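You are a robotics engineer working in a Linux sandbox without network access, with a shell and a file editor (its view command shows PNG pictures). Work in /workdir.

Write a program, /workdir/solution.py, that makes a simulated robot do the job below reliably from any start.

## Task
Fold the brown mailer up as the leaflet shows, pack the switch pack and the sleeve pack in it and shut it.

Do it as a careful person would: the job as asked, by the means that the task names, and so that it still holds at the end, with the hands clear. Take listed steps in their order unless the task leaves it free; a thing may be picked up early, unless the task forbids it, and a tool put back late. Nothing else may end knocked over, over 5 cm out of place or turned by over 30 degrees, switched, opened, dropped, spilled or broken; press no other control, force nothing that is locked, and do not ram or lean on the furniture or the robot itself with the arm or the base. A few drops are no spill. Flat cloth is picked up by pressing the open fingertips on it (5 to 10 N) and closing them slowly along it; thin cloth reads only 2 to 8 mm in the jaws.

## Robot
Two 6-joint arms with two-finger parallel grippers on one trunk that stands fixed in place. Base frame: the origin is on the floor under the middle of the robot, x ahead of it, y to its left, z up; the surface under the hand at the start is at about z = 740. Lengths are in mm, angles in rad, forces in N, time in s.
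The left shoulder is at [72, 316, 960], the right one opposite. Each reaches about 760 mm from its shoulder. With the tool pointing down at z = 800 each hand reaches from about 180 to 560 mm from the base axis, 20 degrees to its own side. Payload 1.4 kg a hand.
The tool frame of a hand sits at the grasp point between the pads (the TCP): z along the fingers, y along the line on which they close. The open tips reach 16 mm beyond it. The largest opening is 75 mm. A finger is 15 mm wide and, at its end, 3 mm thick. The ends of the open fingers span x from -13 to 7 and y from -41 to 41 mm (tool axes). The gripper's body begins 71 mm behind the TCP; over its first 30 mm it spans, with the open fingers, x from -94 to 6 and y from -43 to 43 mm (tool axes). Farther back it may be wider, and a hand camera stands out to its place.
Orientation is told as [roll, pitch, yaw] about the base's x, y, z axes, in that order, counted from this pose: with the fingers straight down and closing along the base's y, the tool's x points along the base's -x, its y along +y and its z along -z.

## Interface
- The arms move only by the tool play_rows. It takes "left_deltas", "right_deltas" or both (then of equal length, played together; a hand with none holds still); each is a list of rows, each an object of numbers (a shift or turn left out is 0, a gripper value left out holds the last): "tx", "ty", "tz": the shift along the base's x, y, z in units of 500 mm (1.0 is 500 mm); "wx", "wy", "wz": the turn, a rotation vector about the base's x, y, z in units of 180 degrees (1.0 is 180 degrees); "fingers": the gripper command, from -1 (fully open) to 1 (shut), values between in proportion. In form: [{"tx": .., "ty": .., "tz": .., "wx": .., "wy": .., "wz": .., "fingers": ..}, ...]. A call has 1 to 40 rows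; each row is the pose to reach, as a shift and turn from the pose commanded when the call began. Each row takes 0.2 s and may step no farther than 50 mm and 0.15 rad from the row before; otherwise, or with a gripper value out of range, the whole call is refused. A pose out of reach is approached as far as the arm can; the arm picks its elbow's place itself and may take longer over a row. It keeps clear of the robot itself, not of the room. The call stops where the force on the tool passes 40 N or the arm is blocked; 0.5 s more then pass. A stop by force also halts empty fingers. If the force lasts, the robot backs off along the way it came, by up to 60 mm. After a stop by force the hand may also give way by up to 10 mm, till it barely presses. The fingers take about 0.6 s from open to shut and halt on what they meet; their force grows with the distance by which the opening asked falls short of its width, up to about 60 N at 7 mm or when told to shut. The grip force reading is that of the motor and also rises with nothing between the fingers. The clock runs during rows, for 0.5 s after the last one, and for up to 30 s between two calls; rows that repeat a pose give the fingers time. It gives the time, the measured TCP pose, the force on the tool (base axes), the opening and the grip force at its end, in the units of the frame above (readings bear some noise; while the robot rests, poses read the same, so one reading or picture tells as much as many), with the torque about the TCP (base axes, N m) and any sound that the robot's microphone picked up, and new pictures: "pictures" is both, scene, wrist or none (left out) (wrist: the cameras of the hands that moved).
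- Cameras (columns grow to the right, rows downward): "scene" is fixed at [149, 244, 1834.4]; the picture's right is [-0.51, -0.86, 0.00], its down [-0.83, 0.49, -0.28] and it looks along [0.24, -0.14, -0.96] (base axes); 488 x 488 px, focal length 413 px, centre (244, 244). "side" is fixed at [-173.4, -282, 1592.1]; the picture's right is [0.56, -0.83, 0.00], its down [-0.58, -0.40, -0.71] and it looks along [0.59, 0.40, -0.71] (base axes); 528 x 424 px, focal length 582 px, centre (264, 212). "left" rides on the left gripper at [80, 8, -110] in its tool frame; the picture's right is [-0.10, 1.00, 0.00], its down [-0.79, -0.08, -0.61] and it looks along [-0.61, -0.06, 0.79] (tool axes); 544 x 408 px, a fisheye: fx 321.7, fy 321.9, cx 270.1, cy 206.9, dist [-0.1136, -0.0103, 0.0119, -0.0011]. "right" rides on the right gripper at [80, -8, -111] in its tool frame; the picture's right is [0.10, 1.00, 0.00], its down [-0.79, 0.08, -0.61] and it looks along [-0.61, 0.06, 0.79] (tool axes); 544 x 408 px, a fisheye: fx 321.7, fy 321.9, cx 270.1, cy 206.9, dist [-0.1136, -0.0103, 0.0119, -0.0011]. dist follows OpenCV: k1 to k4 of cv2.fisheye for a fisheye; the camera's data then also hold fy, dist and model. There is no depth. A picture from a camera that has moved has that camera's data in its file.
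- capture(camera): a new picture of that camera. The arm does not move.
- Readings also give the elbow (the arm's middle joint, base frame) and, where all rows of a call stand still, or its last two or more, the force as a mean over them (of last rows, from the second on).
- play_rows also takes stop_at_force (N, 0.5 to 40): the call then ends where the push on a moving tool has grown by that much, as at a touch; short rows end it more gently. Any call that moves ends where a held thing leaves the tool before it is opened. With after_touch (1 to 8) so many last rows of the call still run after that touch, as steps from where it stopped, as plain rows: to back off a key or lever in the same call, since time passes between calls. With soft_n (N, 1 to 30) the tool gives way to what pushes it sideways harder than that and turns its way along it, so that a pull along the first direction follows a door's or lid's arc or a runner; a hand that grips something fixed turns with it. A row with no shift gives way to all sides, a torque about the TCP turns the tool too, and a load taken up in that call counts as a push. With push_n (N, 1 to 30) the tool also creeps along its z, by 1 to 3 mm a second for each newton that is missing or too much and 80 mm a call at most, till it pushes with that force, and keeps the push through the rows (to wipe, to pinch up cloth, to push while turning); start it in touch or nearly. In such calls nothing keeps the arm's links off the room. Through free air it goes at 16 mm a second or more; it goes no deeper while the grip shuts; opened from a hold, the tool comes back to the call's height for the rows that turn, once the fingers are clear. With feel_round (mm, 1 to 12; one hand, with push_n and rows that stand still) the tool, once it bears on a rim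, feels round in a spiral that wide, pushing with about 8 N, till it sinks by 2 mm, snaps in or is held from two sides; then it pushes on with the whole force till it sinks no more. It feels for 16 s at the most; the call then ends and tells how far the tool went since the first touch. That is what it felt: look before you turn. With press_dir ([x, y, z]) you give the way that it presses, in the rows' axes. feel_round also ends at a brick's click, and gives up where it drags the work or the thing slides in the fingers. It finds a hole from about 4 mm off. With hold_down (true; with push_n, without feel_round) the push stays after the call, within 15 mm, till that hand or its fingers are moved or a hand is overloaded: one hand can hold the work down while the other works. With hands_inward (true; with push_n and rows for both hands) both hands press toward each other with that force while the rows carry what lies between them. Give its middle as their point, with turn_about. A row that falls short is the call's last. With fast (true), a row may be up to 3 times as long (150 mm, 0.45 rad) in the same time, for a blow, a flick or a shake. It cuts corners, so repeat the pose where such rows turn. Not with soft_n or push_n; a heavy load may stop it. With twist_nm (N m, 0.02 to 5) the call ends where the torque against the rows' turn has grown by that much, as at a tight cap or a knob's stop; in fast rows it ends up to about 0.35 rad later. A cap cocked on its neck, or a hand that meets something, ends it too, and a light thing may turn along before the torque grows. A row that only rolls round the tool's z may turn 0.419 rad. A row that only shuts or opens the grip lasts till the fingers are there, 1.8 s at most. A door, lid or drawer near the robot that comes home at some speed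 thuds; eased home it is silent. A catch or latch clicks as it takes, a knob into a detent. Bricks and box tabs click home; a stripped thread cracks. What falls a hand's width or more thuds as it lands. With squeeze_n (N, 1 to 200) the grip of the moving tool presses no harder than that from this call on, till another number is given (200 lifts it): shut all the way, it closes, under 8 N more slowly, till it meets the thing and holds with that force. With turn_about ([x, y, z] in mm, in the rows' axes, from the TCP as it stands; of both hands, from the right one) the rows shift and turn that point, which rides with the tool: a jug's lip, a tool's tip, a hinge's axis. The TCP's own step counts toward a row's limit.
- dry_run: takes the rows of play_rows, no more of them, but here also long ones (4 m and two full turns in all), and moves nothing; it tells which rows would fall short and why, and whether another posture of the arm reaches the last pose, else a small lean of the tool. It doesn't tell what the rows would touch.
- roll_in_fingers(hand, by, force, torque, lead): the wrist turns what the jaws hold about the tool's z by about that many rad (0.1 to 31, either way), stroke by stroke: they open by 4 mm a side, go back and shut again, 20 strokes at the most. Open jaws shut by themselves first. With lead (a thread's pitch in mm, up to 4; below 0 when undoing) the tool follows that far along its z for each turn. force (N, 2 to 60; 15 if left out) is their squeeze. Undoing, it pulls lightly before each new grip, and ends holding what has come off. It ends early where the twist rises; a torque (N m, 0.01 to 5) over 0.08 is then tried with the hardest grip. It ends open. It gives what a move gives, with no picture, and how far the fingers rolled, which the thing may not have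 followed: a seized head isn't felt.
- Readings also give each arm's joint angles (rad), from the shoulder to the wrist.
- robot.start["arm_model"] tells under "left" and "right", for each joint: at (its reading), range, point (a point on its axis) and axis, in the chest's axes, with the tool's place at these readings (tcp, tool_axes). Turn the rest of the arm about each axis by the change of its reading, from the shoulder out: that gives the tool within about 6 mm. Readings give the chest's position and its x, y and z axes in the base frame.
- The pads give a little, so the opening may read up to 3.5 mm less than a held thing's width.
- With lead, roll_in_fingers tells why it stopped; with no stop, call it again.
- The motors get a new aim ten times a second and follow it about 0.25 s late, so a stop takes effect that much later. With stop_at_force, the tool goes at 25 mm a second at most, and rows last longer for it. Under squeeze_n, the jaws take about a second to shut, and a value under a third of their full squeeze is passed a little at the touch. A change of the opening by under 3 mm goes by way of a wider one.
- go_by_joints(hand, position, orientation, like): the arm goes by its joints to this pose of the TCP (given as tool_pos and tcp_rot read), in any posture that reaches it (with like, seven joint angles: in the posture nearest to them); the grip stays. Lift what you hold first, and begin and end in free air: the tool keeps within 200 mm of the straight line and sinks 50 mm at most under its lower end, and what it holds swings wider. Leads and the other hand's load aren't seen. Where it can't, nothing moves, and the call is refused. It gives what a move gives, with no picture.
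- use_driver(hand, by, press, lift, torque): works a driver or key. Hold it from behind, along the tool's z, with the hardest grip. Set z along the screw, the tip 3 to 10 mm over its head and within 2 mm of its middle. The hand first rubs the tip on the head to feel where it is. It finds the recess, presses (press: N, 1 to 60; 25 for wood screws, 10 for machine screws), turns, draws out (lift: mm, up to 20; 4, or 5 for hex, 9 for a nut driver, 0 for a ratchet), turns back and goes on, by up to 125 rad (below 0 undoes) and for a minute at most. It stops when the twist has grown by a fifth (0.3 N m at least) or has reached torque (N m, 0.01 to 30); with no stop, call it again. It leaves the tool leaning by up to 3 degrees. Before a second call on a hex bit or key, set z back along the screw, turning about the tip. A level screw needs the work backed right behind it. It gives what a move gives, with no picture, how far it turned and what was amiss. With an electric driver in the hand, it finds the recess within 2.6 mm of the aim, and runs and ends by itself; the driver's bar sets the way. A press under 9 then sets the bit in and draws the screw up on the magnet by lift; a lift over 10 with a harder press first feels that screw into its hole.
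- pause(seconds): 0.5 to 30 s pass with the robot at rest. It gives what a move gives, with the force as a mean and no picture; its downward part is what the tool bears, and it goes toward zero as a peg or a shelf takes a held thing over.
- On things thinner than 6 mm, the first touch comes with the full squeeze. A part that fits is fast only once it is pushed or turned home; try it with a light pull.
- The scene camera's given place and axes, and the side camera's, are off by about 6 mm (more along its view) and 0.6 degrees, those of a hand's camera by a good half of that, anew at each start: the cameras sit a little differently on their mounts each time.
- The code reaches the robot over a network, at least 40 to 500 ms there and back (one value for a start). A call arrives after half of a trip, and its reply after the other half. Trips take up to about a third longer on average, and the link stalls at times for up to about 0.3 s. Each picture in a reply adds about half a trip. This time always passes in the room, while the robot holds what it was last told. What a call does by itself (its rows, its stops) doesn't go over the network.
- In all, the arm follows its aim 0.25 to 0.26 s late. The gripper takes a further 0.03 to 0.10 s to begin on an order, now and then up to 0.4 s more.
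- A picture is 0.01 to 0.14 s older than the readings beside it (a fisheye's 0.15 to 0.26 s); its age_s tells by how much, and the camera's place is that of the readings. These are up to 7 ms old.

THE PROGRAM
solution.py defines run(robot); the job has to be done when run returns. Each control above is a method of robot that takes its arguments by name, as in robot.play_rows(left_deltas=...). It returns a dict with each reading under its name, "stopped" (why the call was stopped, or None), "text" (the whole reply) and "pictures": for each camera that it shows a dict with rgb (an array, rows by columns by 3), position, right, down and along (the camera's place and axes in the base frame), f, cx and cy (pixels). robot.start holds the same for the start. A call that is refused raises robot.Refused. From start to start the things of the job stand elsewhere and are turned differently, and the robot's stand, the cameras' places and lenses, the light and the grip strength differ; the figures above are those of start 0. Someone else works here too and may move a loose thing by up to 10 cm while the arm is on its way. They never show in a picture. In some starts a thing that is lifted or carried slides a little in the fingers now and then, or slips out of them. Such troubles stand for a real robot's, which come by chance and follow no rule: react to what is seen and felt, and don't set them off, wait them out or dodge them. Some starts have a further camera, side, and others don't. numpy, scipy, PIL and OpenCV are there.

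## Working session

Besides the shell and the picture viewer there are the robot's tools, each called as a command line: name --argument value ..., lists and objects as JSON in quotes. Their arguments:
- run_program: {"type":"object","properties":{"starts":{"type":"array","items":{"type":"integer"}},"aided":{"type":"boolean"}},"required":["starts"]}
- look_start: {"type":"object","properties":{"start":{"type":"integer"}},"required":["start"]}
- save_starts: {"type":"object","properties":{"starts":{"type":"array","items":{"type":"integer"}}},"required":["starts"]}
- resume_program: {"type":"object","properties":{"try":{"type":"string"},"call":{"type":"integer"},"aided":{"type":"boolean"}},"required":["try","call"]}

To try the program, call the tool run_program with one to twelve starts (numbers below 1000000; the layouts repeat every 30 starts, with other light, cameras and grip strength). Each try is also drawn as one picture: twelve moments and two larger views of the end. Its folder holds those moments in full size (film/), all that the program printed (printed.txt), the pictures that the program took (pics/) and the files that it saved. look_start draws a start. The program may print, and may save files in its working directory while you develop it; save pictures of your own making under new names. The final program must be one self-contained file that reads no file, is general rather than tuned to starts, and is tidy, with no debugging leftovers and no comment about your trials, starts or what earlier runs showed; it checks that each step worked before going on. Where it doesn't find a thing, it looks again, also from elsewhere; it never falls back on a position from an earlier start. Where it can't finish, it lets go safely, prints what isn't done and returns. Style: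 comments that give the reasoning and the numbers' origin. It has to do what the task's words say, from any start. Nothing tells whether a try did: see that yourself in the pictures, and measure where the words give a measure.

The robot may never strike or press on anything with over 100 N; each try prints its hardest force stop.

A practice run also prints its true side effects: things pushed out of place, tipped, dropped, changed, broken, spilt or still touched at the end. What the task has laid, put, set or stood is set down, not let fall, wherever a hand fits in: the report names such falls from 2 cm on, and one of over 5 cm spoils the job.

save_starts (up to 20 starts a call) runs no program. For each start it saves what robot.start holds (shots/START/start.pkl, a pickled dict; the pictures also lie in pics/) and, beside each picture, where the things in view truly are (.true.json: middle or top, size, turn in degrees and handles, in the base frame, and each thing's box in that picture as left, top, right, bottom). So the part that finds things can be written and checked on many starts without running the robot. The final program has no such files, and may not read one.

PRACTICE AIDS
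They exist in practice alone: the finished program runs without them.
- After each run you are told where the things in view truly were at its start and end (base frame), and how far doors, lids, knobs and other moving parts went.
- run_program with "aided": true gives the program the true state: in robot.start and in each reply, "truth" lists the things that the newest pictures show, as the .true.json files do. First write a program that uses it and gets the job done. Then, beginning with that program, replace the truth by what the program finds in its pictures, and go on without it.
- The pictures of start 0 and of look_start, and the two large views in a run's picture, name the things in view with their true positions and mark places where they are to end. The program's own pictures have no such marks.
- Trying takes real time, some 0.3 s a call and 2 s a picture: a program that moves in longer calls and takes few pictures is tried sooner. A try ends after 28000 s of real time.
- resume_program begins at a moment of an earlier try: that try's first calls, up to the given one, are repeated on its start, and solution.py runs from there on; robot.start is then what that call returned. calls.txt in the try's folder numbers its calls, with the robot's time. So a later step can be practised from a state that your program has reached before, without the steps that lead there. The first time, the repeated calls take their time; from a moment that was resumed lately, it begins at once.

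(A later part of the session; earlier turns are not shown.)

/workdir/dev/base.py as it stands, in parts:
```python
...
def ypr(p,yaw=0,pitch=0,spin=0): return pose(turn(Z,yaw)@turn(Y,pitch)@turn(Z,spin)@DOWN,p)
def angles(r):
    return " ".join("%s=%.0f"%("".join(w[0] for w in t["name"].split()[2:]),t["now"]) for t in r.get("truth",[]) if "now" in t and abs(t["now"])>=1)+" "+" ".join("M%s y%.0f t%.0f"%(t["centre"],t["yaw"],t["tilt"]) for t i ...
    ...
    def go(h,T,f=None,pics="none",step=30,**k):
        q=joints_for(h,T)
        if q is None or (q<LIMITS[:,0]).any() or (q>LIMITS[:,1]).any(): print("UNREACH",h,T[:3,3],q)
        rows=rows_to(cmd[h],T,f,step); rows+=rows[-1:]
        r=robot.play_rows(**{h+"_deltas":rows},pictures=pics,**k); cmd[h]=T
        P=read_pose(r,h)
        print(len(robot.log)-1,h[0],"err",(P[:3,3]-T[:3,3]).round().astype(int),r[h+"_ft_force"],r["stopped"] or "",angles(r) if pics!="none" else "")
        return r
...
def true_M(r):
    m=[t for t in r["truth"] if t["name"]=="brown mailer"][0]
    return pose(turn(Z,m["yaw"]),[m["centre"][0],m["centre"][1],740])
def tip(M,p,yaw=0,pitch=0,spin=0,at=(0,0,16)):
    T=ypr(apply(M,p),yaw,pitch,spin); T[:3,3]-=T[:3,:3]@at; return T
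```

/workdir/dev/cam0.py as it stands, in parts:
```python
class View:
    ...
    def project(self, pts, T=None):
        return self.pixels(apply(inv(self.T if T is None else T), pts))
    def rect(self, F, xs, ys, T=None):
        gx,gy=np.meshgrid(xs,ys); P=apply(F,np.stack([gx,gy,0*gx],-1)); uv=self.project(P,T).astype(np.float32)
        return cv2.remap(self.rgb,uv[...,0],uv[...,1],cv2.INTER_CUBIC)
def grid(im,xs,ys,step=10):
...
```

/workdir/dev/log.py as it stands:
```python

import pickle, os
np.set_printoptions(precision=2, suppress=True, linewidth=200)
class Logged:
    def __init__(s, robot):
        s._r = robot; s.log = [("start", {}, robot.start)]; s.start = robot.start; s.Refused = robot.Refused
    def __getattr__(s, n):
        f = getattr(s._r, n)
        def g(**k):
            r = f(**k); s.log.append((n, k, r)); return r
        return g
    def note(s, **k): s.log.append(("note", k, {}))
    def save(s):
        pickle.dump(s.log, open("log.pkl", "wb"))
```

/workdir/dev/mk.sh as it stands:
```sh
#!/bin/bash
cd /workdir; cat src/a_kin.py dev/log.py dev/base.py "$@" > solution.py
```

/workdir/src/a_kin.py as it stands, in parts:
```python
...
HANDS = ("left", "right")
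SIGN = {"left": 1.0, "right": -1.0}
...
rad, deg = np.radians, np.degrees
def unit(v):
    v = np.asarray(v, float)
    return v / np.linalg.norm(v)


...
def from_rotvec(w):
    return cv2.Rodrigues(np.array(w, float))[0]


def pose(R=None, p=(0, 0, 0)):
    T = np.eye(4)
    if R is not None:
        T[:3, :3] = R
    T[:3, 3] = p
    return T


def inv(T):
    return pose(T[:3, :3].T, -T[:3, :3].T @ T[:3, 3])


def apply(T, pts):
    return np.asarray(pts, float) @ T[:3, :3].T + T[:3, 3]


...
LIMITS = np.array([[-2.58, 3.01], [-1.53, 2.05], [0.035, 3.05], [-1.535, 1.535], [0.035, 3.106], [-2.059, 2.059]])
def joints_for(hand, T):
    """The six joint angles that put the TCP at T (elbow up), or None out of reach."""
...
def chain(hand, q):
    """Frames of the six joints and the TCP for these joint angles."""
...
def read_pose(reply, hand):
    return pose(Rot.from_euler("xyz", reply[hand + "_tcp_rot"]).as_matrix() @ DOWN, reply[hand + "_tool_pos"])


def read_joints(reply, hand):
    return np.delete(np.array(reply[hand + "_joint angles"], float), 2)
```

run_program --starts '[2]' --aided true

```text
start 2: the program ran to its end; ended at 82 s after 29 calls; force stops 0; side effects: sm box is still touched; picture: runs/009_start2/film.png
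truly, at the start (base frame, mm): brown mailer middle [422.0, 13.0, 741.0], turned -83.0 degrees; switch pack middle [360.0, -340.0, 749.0], turned -102.0 degrees; brown mailer inside top [426.0, 14.0, 743.0], turned -83.0 degrees; sleeve pack middle [382.0, 327.0, 748.0], turned -140.0 degrees; brown mailer left wall top middle [402.0, 170.0, 741.0], turned to 0.0 degrees (shut 90.0, open 0.0); brown mailer left inner wall middle [398.0, 203.0, 741.0], turned to 0.0 degrees (shut 90.0, open 0.0); brown mailer left front ear middle [323.0, 117.0, 741.0], turned to -0.0 degrees (shut 90.0, open 0.0); brown mailer left outer wall middle [407.0, 136.0, 741.0], turned to -0.0 degrees (shut 90.0, open 0.0); brown mailer left back ear middle [493.0, 138.0, 741.0], turned to 0.0 degrees (shut 90.0, open 0.0); brown mailer front wall middle [336.0, 3.0, 741.0], turned to 0.0 degrees (shut 90.0, open 0.0); brown mailer right front ear middle [351.0, -111.0, 741.0], turned to -0.0 degrees (shut 90.0, open 0.0); brown mailer back wall middle [509.0, 24.0, 741.0], turned to -0.0 degrees (shut 90.0, open 0.0); brown mailer left lid wing middle [581.0, 139.0, 741.0], turned to 0.0 degrees (shut 90.0, open 0.0); brown mailer right outer wall middle [438.0, -110.0, 741.0], turned to -0.0 degrees (shut 90.0, open 0.0); brown mailer right wall top middle [442.0, -143.0, 741.0], turned to 0.0 degrees (shut 90.0, open 0.0); brown mailer right inner wall middle [446.0, -176.0, 741.0], turned to 0.0 degrees (shut 90.0, open 0.0)
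truly, at the end (base frame, mm): brown mailer middle [430.0, 5.0, 741.0], turned -83.0 degrees; switch pack middle [360.0, -340.0, 749.0], turned -102.0 degrees; brown mailer inside top [434.0, 6.0, 743.0], turned -83.0 degrees; sleeve pack middle [382.0, 327.0, 748.0], turned -140.0 degrees; brown mailer left outer wall middle [415.0, 128.0, 742.0], turned to 0.0 degrees (shut 90.0, open 0.0); brown mailer front wall middle [343.0, -5.0, 742.0], turned to 0.0 degrees (shut 90.0, open 0.0); brown mailer left back ear middle [501.0, 129.0, 742.0], turned to 0.0 degrees (shut 90.0, open 0.0); brown mailer left wall top middle [411.0, 162.0, 742.0], turned to -0.0 degrees (shut 90.0, open 0.0); brown mailer right front ear middle [358.0, -119.0, 742.0], turned to -0.0 degrees (shut 90.0, open 0.0); brown mailer back wall middle [516.0, 15.0, 741.0], turned to 0.0 degrees (shut 90.0, open 0.0); brown mailer left inner wall middle [408.0, 195.0, 742.0], turned to -0.0 degrees (shut 90.0, open 0.0); brown mailer left front ear middle [331.0, 109.0, 742.0], turned to 0.0 degrees (shut 90.0, open 0.0); brown mailer right outer wall middle [444.0, -118.0, 742.0], turned to 0.0 degrees (shut 90.0, open 0.0); brown mailer left lid wing middle [590.0, 129.0, 742.0], turned to 0.0 degrees (shut 90.0, open 0.0); brown mailer right wall top middle [448.0, -152.0, 742.0], turned to -0.0 degrees (shut 90.0, open 0.0); brown mailer lid middle [601.0, 25.0, 742.0], turned to -0.0 degrees (shut 90.0, open 0.0)
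truly, parts that move: brown mailer left wall top turns from 90 (shut) to 0 (open) degrees: 0 at the start, 0 to 0 on the way, -0 at the end; brown mailer left inner wall turns from 90 (shut) to 0 (open) degrees: 0 at the start, 0 to 0 on the way, -0 at the end; brown mailer left front ear turns from 90 (shut) to 0 (open) degrees: -0 at the start, -0 to -0 on the way, 0 at the end; brown mailer left outer wall turns from 90 (shut) to 0 (open) degrees: -0 at the start, -0 to -0 on the way, 0 at the end; brown mailer left back ear turns from 90 (shut) to 0 (open) degrees: 0 at the start, 0 to 0 on the way, 0 at the end; brown mailer front wall turns from 90 (shut) to 0 (open) degrees: 0 at the start, 0 to 0.1 on the way, 0 at the end; brown mailer right front ear turns from 90 (shut) to 0 (open) degrees: -0 at the start, -0 to -0 on the way, -0 at the end; brown mailer back wall turns from 90 (shut) to 0 (open) degrees: -0 at the start, -0 to -0 on the way, 0 at the end
1 r err [2 1 4] [-1.0, -1.7, 1.2]  
2 l err [-3  1  0] [-0.6, -0.9, -0.1]  
3 l err [ 3 -2  6] [0.2, -1.3, 1.4]  
4 l err [ 9 -8 31] [-5.5, 4.8, 14.4]  
5 r err [-1 -7 10] [-2.9, -4.3, 6.8]  
6 r err [-27 -12   8] [-6.8, -2.8, 6.5]   M[428.0, 7.0, 741.0] y-83 t0
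7 r err [-7 -2 -8] [0.2, -0.3, -1.2]   M[428.0, 7.0, 741.0] y-83 t0
8 r err [-6 -2 -8] [-0.2, 0.5, -1.3]   M[428.0, 7.0, 741.0] y-83 t0
9 r err [-3  1  0] [-2.1, -2.1, 0.3]   M[428.0, 7.0, 741.0] y-83 t0
10 r err [-1 -2 -5] [1.5, 2.6, -1.4]   M[428.0, 7.0, 741.0] y-83 t0
11 r err [-1  1  3] [-0.9, -2.5, -0.3]   M[428.0, 7.0, 741.0] y-83 t0
12 r err [-1 -2 -5] [1.1, 2.5, -1.2]   M[428.0, 6.0, 741.0] y-83 t0
13 r err [-1  1  3] [-1.5, -0.7, 0.8]  
14 r err [-1  1  3] [-2.2, -2.5, 1.3]   M[429.0, 6.0, 741.0] y-83 t0
15 r err [ 1 -3 -5] [2.1, 2.5, -0.6]  
16 r err [-1 -3 -4] [2.9, 1.6, -1.4]   M[429.0, 6.0, 741.0] y-83 t0
17 r err [-1  1  3] [-1.8, -1.8, 1.1]  
18 r err [-1  1  4] [-2.9, -1.3, 0.7]  
19 r err [-3 -2  4] [-2.8, -2.1, 0.6]   M[429.0, 6.0, 741.0] y-83 t0
20 r err [ 1 -1 -4] [3.2, 1.8, -0.1]  
21 r err [-1 -3 -4] [2.5, 2.4, -1.1]   M[429.0, 6.0, 741.0] y-83 t0
22 r err [0 1 3] [-2.6, -2.1, 0.4]  
23 r err [-1  1  3] [-3.1, -2.2, 0.4]  
24 r err [-3 -2  4] [-2.7, -1.4, 0.2]  
25 r err [-5 -2 14] [-4.7, -2.0, 5.8]   M[429.0, 6.0, 741.0] y-83 t0
26 r err [ 2 -1 -4] [2.2, 2.4, -0.9]  
27 r err [-1 -2 -5] [2.2, 1.6, -1.4]   M[429.0, 6.0, 741.0] y-83 t0
 M[430.0, 5.0, 741.0] y-83 t0
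```

```bash
cd /workdir; cat > dev/e4.py <<'E'
KP=np.array([80,80,80,10,10,10.])
def jac(h,q,at=(0,0,16)):
    F=chain(h,q); p=apply(F[-1],at); s=SIGN[h]
    ax=[F[i][:3,:3]@a for i,a in enumerate((-s*Z,Y,Y,Y,s*Z,-s*X))]
    return np.array([np.cross(a,p-F[i][:3,3])/1000 for i,a in enumerate(ax)]).T
def main(robot,go):
    import io,contextlib
    M=true_M(robot.start); rng=np.random.default_rng(1)
    with contextlib.redirect_stdout(io.StringIO()):
      for h in HANDS: go(h,ypr((260,SIGN[h]*450,950),0,-10),f=-1,pics="wrist")
      robot.capture(camera="scene"); robot.capture(camera="side")
      for h in HANDS:
        s=SIGN[h]; n=0
        go(h,ypr((400,s*200,900),-s*30,-10),f=-1,pics="wrist")
        go(h,ypr((400,s*200,900),-s*30,-10),f=0,pics="wrist")
        while n<30:
            press=n%6==5
            a=(rng.uniform(-80,80),rng.uniform(-60,100),20) if press else (rng.uniform(-150,150),rng.uniform(-100,150),rng.uniform(30,130))
            o=(-s*rng.uniform(-10,110),-rng.uniform(0,45),rng.uniform(-90,90)*(0.5 if press else 1))
            T=tip(M,a,*o); q=joints_for(h,T)
            if q is None or (q<LIMITS[:,0]+.15).any() or (q>LIMITS[:,1]-.15).any(): continue
            n+=1
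            robot.note(T=T,h=h); go(h,T,f=1,pics="wrist",step=20)
            if press:
                T=tip(M,(a[0],a[1],3),*o); q=joints_for(h,T)
                for F in (5,15):
                    T2=chain(h,q+jac(h,q).T@(0,0,-F)/KP)[-1]
                    robot.note(T=T2,h=h,F=F); go(h,T2,step=5,pics="wrist")
                T=tip(M,(a[0],a[1],50),*o)
                robot.note(T=T,h=h); go(h,T,step=8)
            else:
                for k in range(2):
                    T=T.copy(); T[:3,3]+=unit(rng.normal(size=3))*(4,12)[k]
                    robot.note(T=T,h=h); go(h,T,step=6)
        go(h,ypr((260,s*450,950),0,-10))
      robot.capture(camera="scene")
E
dev/mk.sh dev/e4.py
```

```text
(no output)
```

run_program --starts '[2,18,26]' --aided true

```text
start 2: the program ran to its end; ended at 461 s after 201 calls; force stops 0; side effects: none; picture: runs/010_start2/film.png
truly, at the start (base frame, mm): brown mailer middle [422.0, 13.0, 741.0], turned -83.0 degrees; switch pack middle [360.0, -340.0, 749.0], turned -102.0 degrees; brown mailer inside top [426.0, 14.0, 743.0], turned -83.0 degrees; sleeve pack middle [382.0, 327.0, 748.0], turned -140.0 degrees; brown mailer left wall top middle [402.0, 170.0, 741.0], turned to 0.0 degrees (shut 90.0, open 0.0); brown mailer left inner wall middle [398.0, 203.0, 741.0], turned to 0.0 degrees (shut 90.0, open 0.0); brown mailer left front ear middle [323.0, 117.0, 741.0], turned to -0.0 degrees (shut 90.0, open 0.0); brown mailer left outer wall middle [407.0, 136.0, 741.0], turned to -0.0 degrees (shut 90.0, open 0.0); brown mailer left back ear middle [493.0, 138.0, 741.0], turned to 0.0 degrees (shut 90.0, open 0.0); brown mailer front wall middle [336.0, 3.0, 741.0], turned to 0.0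 degrees (shut 90.0, open 0.0); brown mailer right front ear middle [351.0, -111.0, 741.0], turned to -0.0 degrees (shut 90.0, open 0.0); brown mailer back wall middle [509.0, 24.0, 741.0], turned to -0.0 degrees (shut 90.0, open 0.0); brown mailer left lid wing middle [581.0, 139.0, 741.0], turned to 0.0 degrees (shut 90.0, open 0.0); brown mailer right outer wall middle [438.0, -110.0, 741.0], turned to -0.0 degrees (shut 90.0, open 0.0); brown mailer right wall top middle [442.0, -143.0, 741.0], turned to 0.0 degrees (shut 90.0, open 0.0); brown mailer right inner wall middle [446.0, -176.0, 741.0], turned to 0.0 degrees (shut 90.0, open 0.0)
truly, at the end (base frame, mm): brown mailer middle [391.0, 15.0, 741.0], turned -85.0 degrees; switch pack middle [360.0, -340.0, 749.0], turned -102.0 degrees; brown mailer inside top [395.0, 16.0, 743.0], turned -85.0 degrees; sleeve pack middle [382.0, 327.0, 748.0], turned -140.0 degrees; rusty switch middle [410.0, -650.0, 744.0], turned -85.0 degrees; scrap tray middle [505.0, -540.0, 754.0], turned -90.0 degrees; brown mailer left inner wall middle [375.0, 206.0, 742.0], turned to -0.0 degrees (shut 90.0, open 0.0); brown mailer right inner wall middle [407.0, -175.0, 741.0], turned to -0.0 degrees (shut 90.0, open 0.0); brown mailer left wall top middle [377.0, 173.0, 742.0], turned to 0.0 degrees (shut 90.0, open 0.0); brown mailer right wall top middle [404.0, -142.0, 742.0], turned to 0.0 degrees (shut 90.0, open 0.0); brown mailer left front ear middle [296.0, 123.0, 742.0], turned to 0.0 degrees (shut 90.0, open 0.0); brown mailer left outer wall middle [380.0, 139.0, 742.0], turned to 0.0 degrees (shut 90.0, open 0.0); brown mailer right front ear middle [315.0, -106.0, 742.0], turned to 0.0 degrees (shut 90.0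, open 0.0); switch lead middle [555.0, -637.0, 742.0]; brown mailer right outer wall middle [401.0, -108.0, 741.0], turned to -0.0 degrees (shut 90.0, open 0.0); bright switch middle [550.0, -675.0, 744.0], turned -96.0 degrees
truly, parts that move: brown mailer left wall top turns from 90 (shut) to 0 (open) degrees: 0 at the start, 0 to 0 on the way, 0 at the end; brown mailer left inner wall turns from 90 (shut) to 0 (open) degrees: 0 at the start, 0 to 0 on the way, -0 at the end; brown mailer left front ear turns from 90 (shut) to 0 (open) degrees: -0 at the start, -0 to -0 on the way, 0 at the end; brown mailer left outer wall turns from 90 (shut) to 0 (open) degrees: -0 at the start, -0 to -0 on the way, 0 at the end; brown mailer left back ear turns from 90 (shut) to 0 (open) degrees: 0 at the start, 0 to 0 on the way, 0 at the end; brown mailer front wall turns from 90 (shut) to 0 (open) degrees: 0 at the start, 0 to 0.1 on the way, 0.1 at the end; brown mailer right front ear turns from 90 (shut) to 0 (open) degrees: -0 at the start, -0 to -0 on the way, 0 at the end; brown mailer back wall turns from 90 (shut) to 0 (open) degrees: -0 at the start, -0 to -0 on the way, -0 at the end

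start 18: the program ran to its end; ended at 455 s after 201 calls; force stops 0; side effects: none; picture: runs/010_start18/film.png
truly, at the start (base frame, mm): brown mailer middle [418.0, -23.0, 741.0], turned -71.0 degrees; switch pack middle [401.0, -322.0, 749.0], turned 151.0 degrees; brown mailer inside top [422.0, -22.0, 743.0], turned -71.0 degrees; sleeve pack middle [480.0, 284.0, 748.0], turned -64.0 degrees; rusty switch middle [410.0, -700.0, 744.0], turned -85.0 degrees; scrap tray middle [505.0, -590.0, 754.0], turned -90.0 degrees; switch lead middle [555.0, -687.0, 742.0]; bright switch middle [550.0, -725.0, 744.0], turned -96.0 degrees; brown mailer left inner wall middle [357.0, 158.0, 741.0], turned to 0.0 degrees (shut 90.0, open 0.0); brown mailer right inner wall middle [479.0, -205.0, 741.0], turned to 0.0 degrees (shut 90.0, open 0.0); brown mailer left wall top middle [368.0, 126.0, 741.0], turned to 0.0 degrees (shut 90.0, open 0.0); brown mailer right front ear middle [373.0, -160.0, 741.0], turned to -0.0 degrees (shut 90.0, open 0.0)
truly, at the end (base frame, mm): brown mailer middle [407.0, -47.0, 741.0], turned -70.0 degrees; switch pack middle [401.0, -322.0, 749.0], turned 151.0 degrees; brown mailer inside top [411.0, -46.0, 743.0], turned -70.0 degrees; sleeve pack middle [480.0, 284.0, 748.0], turned -64.0 degrees; scrap tray middle [505.0, -590.0, 754.0], turned -90.0 degrees; brown mailer right front ear middle [366.0, -185.0, 742.0], turned to 0.0 degrees (shut 90.0, open 0.0); rusty switch middle [410.0, -700.0, 744.0], turned -85.0 degrees; brown mailer right inner wall middle [472.0, -227.0, 742.0], turned to 0.0 degrees (shut 90.0, open 0.0); brown mailer right wall top middle [461.0, -196.0, 742.0], turned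 to 0.0 degrees (shut 90.0, open 0.0); brown mailer left inner wall middle [342.0, 132.0, 742.0], turned to 0.0 degrees (shut 90.0, open 0.0); brown mailer right outer wall middle [450.0, -164.0, 742.0], turned to 0.0 degrees (shut 90.0, open 0.0); brown mailer left wall top middle [354.0, 101.0, 742.0], turned to 0.0 degrees (shut 90.0, open 0.0); switch lead middle [555.0, -687.0, 742.0]; brown mailer front wall middle [326.0, -77.0, 742.0], turned to 0.1 degrees (shut 90.0, open 0.0); brown mailer left outer wall middle [365.0, 69.0, 742.0], turned to 0.0 degrees (shut 90.0, open 0.0); brown mailer left back ear middle [449.0, 90.0, 742.0], turned to 0.0 degrees (shut 90.0, open 0.0)
truly, parts that move: brown mailer left inner wall turns from 90 (shut) to 0 (open) degrees: 0 at the start, 0 to 0 on the way, 0 at the end; brown mailer right inner wall turns from 90 (shut) to 0 (open) degrees: 0 at the start, 0 to 0 on the way, 0 at the end; brown mailer left wall top turns from 90 (shut) to 0 (open) degrees: 0 at the start, 0 to 0 on the way, 0 at the end; brown mailer right front ear turns from 90 (shut) to 0 (open) degrees: -0 at the start, -0 to -0 on the way, 0 at the end; brown mailer left outer wall turns from 90 (shut) to 0 (open) degrees: -0 at the start, -0 to -0 on the way, 0 at the end; brown mailer left back ear turns from 90 (shut) to 0 (open) degrees: 0 at the start, 0 to 0 on the way, 0 at the end; brown mailer left front ear turns from 90 (shut) to 0 (open) degrees: -0 at the start, -0 to -0 on the way, 0 at the end; brown mailer right wall top turns from 90 (shut) to 0 (open) degrees: 0 at the start, 0 to 0 on the way, 0 at the end

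start 26: the program ran to its end; ended at 413 s after 201 calls; force stops 0; side effects: none; picture: runs/010_start26/film.png
truly, at the start (base frame, mm): brown mailer middle [392.0, 27.0, 742.0], turned -76.0 degrees; switch pack middle [404.0, -317.0, 749.0], turned -107.0 degrees; brown mailer inside top [395.0, 28.0, 743.0], turned -76.0 degrees; sleeve pack middle [565.0, 377.0, 748.0], turned 3.0 degrees; brown mailer right front ear middle [336.0, -105.0, 742.0], turned to -0.0 degrees (shut 90.0, open 0.0); brown mailer right outer wall middle [421.0, -93.0, 742.0], turned to -0.0 degrees (shut 90.0, open 0.0); brown mailer right wall top middle [429.0, -126.0, 742.0], turned to -0.0 degrees (shut 90.0, open 0.0); brown mailer right inner wall middle [437.0, -158.0, 742.0], turned to -0.0 degrees (shut 90.0, open 0.0); brown mailer front wall middle [307.0, 7.0, 742.0], turned to -0.0 degrees (shut 90.0, open 0.0); brown mailer right back ear middle [502.0, -64.0, 742.0], turned to -0.0 degrees (shut 90.0, open 0.0); brown mailer back wall middle [476.0, 48.0, 742.0], turned to -0.0 degrees (shut 90.0, open 0.0); brown mailer left front ear middle [281.0, 119.0, 742.0], turned to -0.0 degrees (shut 90.0, open 0.0); brown mailer left inner wall middle [346.0, 213.0, 742.0], turned to -0.0 degrees (shut 90.0, open 0.0); brown mailer left outer wall middle [362.0, 148.0, 742.0], turned to -0.0 degrees (shut 90.0, open 0.0); brown mailer right lid wing middle [584.0, -33.0, 742.0], turned to -0.0 degrees (shut 90.0, open 0.0); brown mailer left wall top middle [354.0, 181.0, 742.0], turned to -0.0 degrees (shut 90.0, open 0.0)
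truly, at the end (base frame, mm): brown mailer middle [374.0, 26.0, 742.0], turned -75.0 degrees; switch pack middle [404.0, -317.0, 749.0], turned -107.0 degrees; brown mailer inside top [378.0, 27.0, 743.0], turned -75.0 degrees; sleeve pack middle [565.0, 377.0, 748.0], turned 3.0 degrees; brown mailer left inner wall middle [323.0, 211.0, 742.0], turned to -0.0 degrees (shut 90.0, open 0.0); scrap tray middle [505.0, -590.0, 754.0], turned -90.0 degrees; brown mailer left wall top middle [332.0, 179.0, 742.0], turned to -0.0 degrees (shut 90.0, open 0.0); rusty switch middle [410.0, -700.0, 744.0], turned -85.0 degrees; brown mailer left outer wall middle [341.0, 146.0, 742.0], turned to 0.0 degrees (shut 90.0, open 0.0); brown mailer right inner wall middle [425.0, -158.0, 742.0], turned to -0.0 degrees (shut 90.0, open 0.0); brown mailer left back ear middle [426.0, 160.0, 742.0], turned to 0.1 degrees (shut 90.0, open 0.0); brown mailer left front ear middle [261.0, 114.0, 742.0], turned to 0.0 degrees (shut 90.0, open 0.0); brown mailer right front ear middle [322.0, -107.0, 742.0], turned to 0.2 degrees (shut 90.0, open 0.0); brown mailer right wall top middle [416.0, -126.0, 742.0], turned to -0.0 degrees (shut 90.0, open 0.0); brown mailer left lid wing middle [513.0, 173.0, 742.0], turned to 0.1 degrees (shut 90.0, open 0.0); switch lead middle [555.0, -687.0, 742.0]
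truly, parts that move: brown mailer right front ear turns from 90 (shut) to 0 (open) degrees: -0 at the start, -0 to 0.2 on the way, 0.2 at the end; brown mailer right outer wall turns from 90 (shut) to 0 (open) degrees: -0 at the start, -0 to 0.1 on the way, 0 at the end; brown mailer right wall top turns from 90 (shut) to 0 (open) degrees: -0 at the start, -0 to -0 on the way, -0 at the end; brown mailer right inner wall turns from 90 (shut) to 0 (open) degrees: -0 at the start, -0 to -0 on the way, -0 at the end; brown mailer front wall turns from 90 (shut) to 0 (open) degrees: -0 at the start, -0 to 0.1 on the way, 0.1 at the end; brown mailer right back ear turns from 90 (shut) to 0 (open) degrees: -0 at the start, -0 to -0 on the way, 0 at the end; brown mailer back wall turns from 90 (shut) to 0 (open) degrees: -0 at the start, -0 to -0 on the way, 0 at the end; brown mailer left front ear turns from 90 (shut) to 0 (open) degrees: -0 at the start, -0 to -0 on the way, 0 at the end
```

```bash
cd /workdir; ls -la --time-style=full-iso runs/*/log.pkl; df -h /workdir
```

```text
-rw-r--r-- 1 agent agent  6886030 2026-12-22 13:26:05.633395191 +0000 runs/003_start0/log.pkl
-rw-r--r-- 1 agent agent 20763517 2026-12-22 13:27:16.993397799 +0000 runs/004_start0/log.pkl
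-rw-r--r-- 1 agent agent  8853151 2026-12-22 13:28:35.717400676 +0000 runs/005_start2/log.pkl
-rw-r--r-- 1 agent agent 15502353 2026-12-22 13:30:49.565405568 +0000 runs/006_start2/log.pkl
-rw-r--r-- 1 agent agent 15506498 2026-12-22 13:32:42.393409692 +0000 runs/007_start2/log.pkl
-rw-r--r-- 1 agent agent 13507637 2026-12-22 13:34:58.645414672 +0000 runs/008_start2/log.pkl
-rw-r--r-- 1 agent agent 12214787 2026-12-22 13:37:50.257420944 +0000 runs/009_start2/log.pkl
-rw-r--r-- 1 agent agent 63300557 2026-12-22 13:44:43.865436061 +0000 runs/010_start18/log.pkl
-rw-r--r-- 1 agent agent 63301878 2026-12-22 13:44:51.589436344 +0000 runs/010_start2/log.pkl
-rw-r--r-- 1 agent agent 63285975 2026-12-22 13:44:26.381435422 +0000 runs/010_start26/log.pkl
Filesystem      Size  Used Avail Use% Mounted on
/dev/vda        252G  1.9G   80G   3% /
```

```bash
cd /workdir; cat > dev/t3.py <<'E'
exec(open('/workdir/src/a_kin.py').read()); exec(open('/workdir/dev/cam0.py').read()); exec(open('/workdir/dev/log.py').read()); exec(open('/workdir/dev/base.py').read())
L=pickle.load(open('runs/010_start2/log.pkl','rb'))
v=View(L[3][2]['pictures']['scene']); M=true_M(L[0][2]); M[2,3]=743
xs=np.arange(-240,240,.4); ys=np.arange(300,-140,-.4)
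cv2.imwrite('dev/a.png',grid(v.rect(M,xs,ys),xs,ys)[...,::-1])
E
python3 dev/t3.py
```

```text
(no output)
```

View /workdir/dev/a.png

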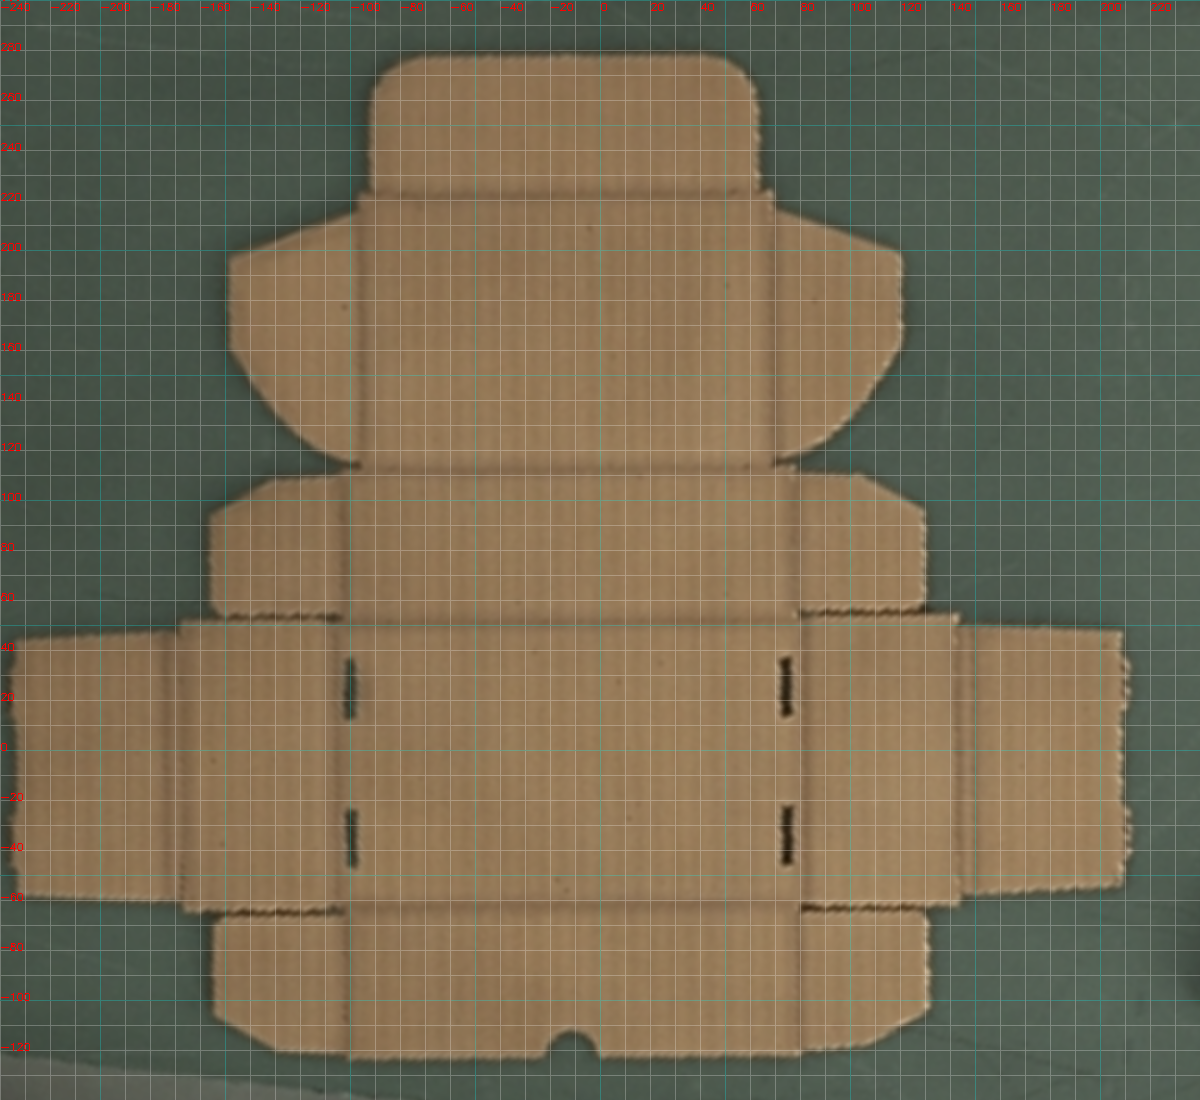

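```bash
cd /workdir; cat > src/b_model.py <<'E'


HALF = 1.5


def _mirror(points):
    return [(-u, v) for u, v in reversed(points)]


def _flip(points):
    return [(u, -v) for u, v in reversed(points)]


def _panels():
    ear = [(90, 59.5), (139, 59.5), (142, 63), (142, 100), (117, 114.5), (90, 116)]
    wing = [(82, 120), (92, 122), (105, 129), (117, 142), (134, 166), (134, 202), (82, 221)]
    inner = [(220.5, 20), (223, 21), (223, 39), (220.5, 40), (220.5, 51), (161.1, 53.5)]
    tuck = [(77.5, 227), (77.5, 262), (74.8, 272), (67.5, 279.3), (57.5, 282)]
    front = [(4, -107.4), (9, -111), (11, -117.4), (90, -117.4), (90, -56.5)]

    def box(u0, u1, v0, v1):
        return [(u0, v0), (u1, v0), (u1, v1), (u0, v1)]
    out = {"floor": (None, (0, 0), X, box(-93.2, 93.2, -56.5, 56.5)),
           "front": ("floor", (0, -56.5), -X, front + _mirror(front)),
           "back": ("floor", (0, 56.5), X, box(-90, 90, 56.5, 117.4)),
           "lid": ("back", (0, 117.4), X, box(-82, 82, 117.4, 227)),
           "tuck": ("lid", (0, 227), X, tuck + _mirror(tuck))}
    for s, tag in ((1, "R"), (-1, "L")):
        for name, parent, u, outline in (
                ("fear", "front", 90, _flip(ear)), ("bear", "back", 90, ear), ("wing", "lid", 82, wing),
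                ("outer", "floor", 93.2, box(93.2, 154.2, -58, 58)),
                ("top", "outer" + tag, 154.2, box(154.2, 161.1, -53.5, 53.5)),
                ("inner", "top" + tag, 161.1, _flip(inner) + inner)):
            out[name + tag] = (parent, (s * u, 0), -s * Y, outline if s > 0 else _mirror(outline))
    return out


PANELS = _panels()
NAMES = list(PANELS)
SLOTS = [[(s * 87 + a, t * 30 + b) for a, b in ((-2.2, -12), (-2.2, 12), (2.2, 12), (2.2, -12))]
         for s in (1, -1) for t in (1, -1)]


def _labels():
    im = np.full((1200, 1200), 255, np.uint8)
    for i, outline in [(i, p[3]) for i, p in enumerate(PANELS.values())] + [(255, s) for s in SLOTS]:
        cv2.fillPoly(im, [np.round((np.array(outline) + 300) * 2).astype(np.int32)], i)
    return im


LABELS = _labels()


def panel_at(uv):
    k = np.clip(np.nan_to_num(uv + 300) * 2 + 0.5, 0, 1199).astype(int)
    return LABELS[k[..., 1], k[..., 0]]


def _rim():
    rows = []
    for i, outline in [(i, p[3]) for i, p in enumerate(PANELS.values())] + [(0, s) for s in SLOTS]:
        pts = np.array(outline, float)
        for a, b in zip(pts, np.roll(pts, -1, 0)):
            n, t = int(round(np.linalg.norm(b - a) / 5)), unit(b - a)
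            for k in range(n):
                p = a + (b - a) * (k + 0.5) / n
                other = panel_at(p + 1.0 * np.array([t[1], -t[0]]))
                if other == 255 or other > i and PANELS[NAMES[other]][0] == NAMES[i]:
                    rows.append((i, other, *p, 0, *t, 0))
    rows = np.array(rows)
    return rows[:, 0].astype(int), rows[:, 1].astype(int), rows[:, 2:5], rows[:, 5:8]


RIM_PANEL, RIM_NEXT, RIM_AT, RIM_ALONG = _rim()


def frames(M, angles):
    out = {}
    for name, (parent, at, axis, _) in PANELS.items():
        if parent is None:
            out[name] = M
        else:
            R, p = from_rotvec(axis * rad(angles.get(name, 0.0))), np.array([*at, 0.0])
            out[name] = out[parent] @ pose(R, p - R @ p)
    return out


def hand_solids(opening):
    def slab(z, x0, x1, y0, y1):
        return [(x, y, z) for x in (x0, x1) for y in (y0, y1)]
    cuts = ((16, -5, 2.5), (-15, -26, 5.5), (-38, -45, 14), (-55, -70, 21), (-66, -94, 21), (-75, -94, 21))
    out = []
    for s in (1, -1):
        rings = [slab(z, x, 6, s * opening / 2, s * (opening / 2 + t)) for z, x, t in cuts]
        out += [a + b for a, b in zip(rings, rings[1:])]
    out += [slab(-68, -94, 6, -43, 43) + slab(-101, -94, 6, -43, 43),
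            slab(-101, -74, -14, -30, 30) + slab(-200, -74, -14, -30, 30),
            slab(-112, -14, 80, -12, 12) + slab(-126, -14, 80, -12, 12),
            slab(-100, 74, 108, -21, 21) + slab(-138, 74, 108, -21, 21)]
    return np.array(out, float)
E
cat > dev/fit0.py <<'E'
exec(open('/workdir/src/a_kin.py').read()); exec(open('/workdir/src/b_model.py').read()); exec(open('/workdir/dev/cam0.py').read()); exec(open('/workdir/dev/log.py').read()); exec(open('/workdir/dev/base.py').read())
def own_mask(v,Ttool,op):
    m=np.zeros(v.rgb.shape[:2],np.uint8)
    for S in hand_solids(op)[:11]:
        cv2.fillConvexPoly(m,cv2.convexHull(v.project(apply(Ttool,S)).astype(np.int32)),1)
    m=cv2.dilate(m,np.ones((25,25),np.uint8))
    yy,xx=np.indices(m.shape); m[np.hypot(xx-v.c[0],yy-v.c[1])>285]=1
    m[:3]=m[-3:]=1; m[:,:3]=m[:,-3:]=1
    return m
free=(RIM_NEXT==255)&((panel_at(RIM_AT[:,:2]+4*np.c_[RIM_ALONG[:,1],-RIM_ALONG[:,0]])==255))
def fit_cam(v,M,mask,T0,ws=(30,30,20,12,8,5,4,3,3)):
    f=v.rgb.astype(np.float32); sig=cv2.GaussianBlur(f[...,0]-f[...,1],(0,0),0.8)
    P=apply(M,RIM_AT[free]); t=RIM_ALONG[free]@M[:3,:3].T; m=M[:3,2]; n=np.cross(t,m); T=T0.copy()
    for w in ws:
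        d=P-T[:3,3]; k=np.cross(t,d); k/=np.linalg.norm(k,axis=1)[:,None]; k*=np.sign((k*n).sum(1))[:,None]
        Q=P+HALF*np.sign(k@m)[:,None]*m
        uv=v.project(Q,T); tt=v.project(Q+t,T)-uv; nn=np.c_[tt[:,1],-tt[:,0]]; nn/=np.linalg.norm(nn,axis=1)[:,None]; nn*=np.sign((nn*(v.project(Q+k,T)-uv)).sum(1))[:,None]
        s=np.arange(-w-1,w+1.1,1.); g=(uv[:,None]+s[None,:,None]*nn[:,None]).astype(np.float32)
        pr=cv2.remap(sig,g[...,0],g[...,1],cv2.INTER_LINEAR); bad=cv2.remap(mask,g[...,0],g[...,1],cv2.INTER_NEAREST,borderValue=1)
        gr=(pr[:,:-2]-pr[:,2:])/2*(1-bad[:,1:-1]); j=np.clip(gr.argmax(1),1,gr.shape[1]-2); ar=np.arange(len(j))
        a,b,c=gr[ar,j-1],gr[ar,j],gr[ar,j+1]; off=s[1:-1][j]+np.clip(.5*(a-c)/np.minimum(a-2*b+c,-1e-3),-1,1)
        ok=(b>4)&(bad[:,len(s)//2]==0)
        if ok.sum()<20: return None
        J=np.array([((v.project(Q,T@pose(from_rotvec(e[3:]*.01),e[:3]))-uv)*nn).sum(1)/.1 for e in np.eye(6)*.1]).T[ok]; r=off[ok]; x=np.zeros(6)
        for it in range(5):
            W=1/(1+((r-J@x)/max(.6,w/(3+it*2)))**2); H=J.T@(J*W[:,None])+np.eye(6)*(.01 if w<10 else 3); x=np.linalg.solve(H,J.T@(W*r))
        T=T@pose(from_rotvec(x[3:]*.01),x[:3])
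    res=r-J@x
    mmpp=1/((v.project(Q+n,T)-v.project(Q,T))*nn).sum(1)
    return T,np.linalg.inv(H),np.flatnonzero(free)[ok],res,mmpp[ok]
E
cat > dev/t4.py <<'E'
exec(open('/workdir/dev/fit0.py').read())
D=[]; xs=np.arange(-5,235,.2); ys=np.arange(295,-125,-.2); acc=0; wt=0
for st in (2,18,26):
  L=pickle.load(open(f'runs/010_start{st}/log.pkl','rb')); note={}
  for i,(n,k,r) in enumerate(L):
    if n=='note': note=k; continue
    if not note or n!='play_rows': continue
    h=note['h']; e=dict(st=st,i=i,h=h,cmd=note['T'],F=note.get('F',0),q=read_joints(r,h),T=read_pose(r,h),f=r[h+'_ft_force'],tq=r[h+'_ft_torque']); D.append(e); note={}
    if h not in r['pictures'] or not [t for t in r['truth'] if t['name']=='brown mailer']: continue
    v=View(r['pictures'][h]); M=true_M(r); M[2,3]=741.5
    mask=own_mask(v,e['T'],0); o=fit_cam(v,M,mask,v.T)
    if o is None: continue
    T,C,idx,res,mm=o; e.update(M=M,cam=T,cam0=v.T,C=C,idx=idx,res=res,mm=mm,truth=r['truth'])
    e['good']=np.mean(abs(res)<1)
    if e['good']>.85 and i%2:
        d=np.linalg.norm(T[:3,3]-M[:3,3])
        for sg in (1,-1):
            v.rgb=r['pictures'][h]['rgb']; im=v.rect(M@pose(None,(0,0,1.5)),sg*xs[::2],ys[::2],T); v.rgb=(1-mask); w=v.rect(M@pose(None,(0,0,1.5)),sg*xs[::2],ys[::2],T).astype(float)
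            gx,gy=np.meshgrid(sg*xs[::2],ys[::2]); c=apply(inv(M),T[:3,3]); w*=(c[2]/((gx-c[0])**2+(gy-c[1])**2+c[2]**2)*200)**6
            acc=acc+im*w[...,None]; wt=wt+w
pickle.dump(D,open('dev/cal.pkl','wb'))
print(np.sort([e['good'] for e in D if 'good' in e])[::8])
im=cv2.resize((acc/(wt[...,None]+1e-9)).astype(np.uint8),None,fx=1.6,fy=1.6,interpolation=cv2.INTER_CUBIC)
cv2.imwrite('dev/a.png',grid(im,np.arange(-5,235,.25),np.arange(295,-125,-.25))[...,::-1])
E
time python3 dev/t4.py
```

```text
[0.68 0.86 0.88 0.88 0.89 0.89 0.9  0.91 0.91 0.92 0.92 0.93 0.93 0.93 0.94 0.94 0.95 0.95 0.96 0.96 0.96 0.97 0.97 0.97 0.98 0.98 0.98 0.99 0.99 1.  ]
real	0m28.140s
user	0m27.924s
sys	0m2.139s
```

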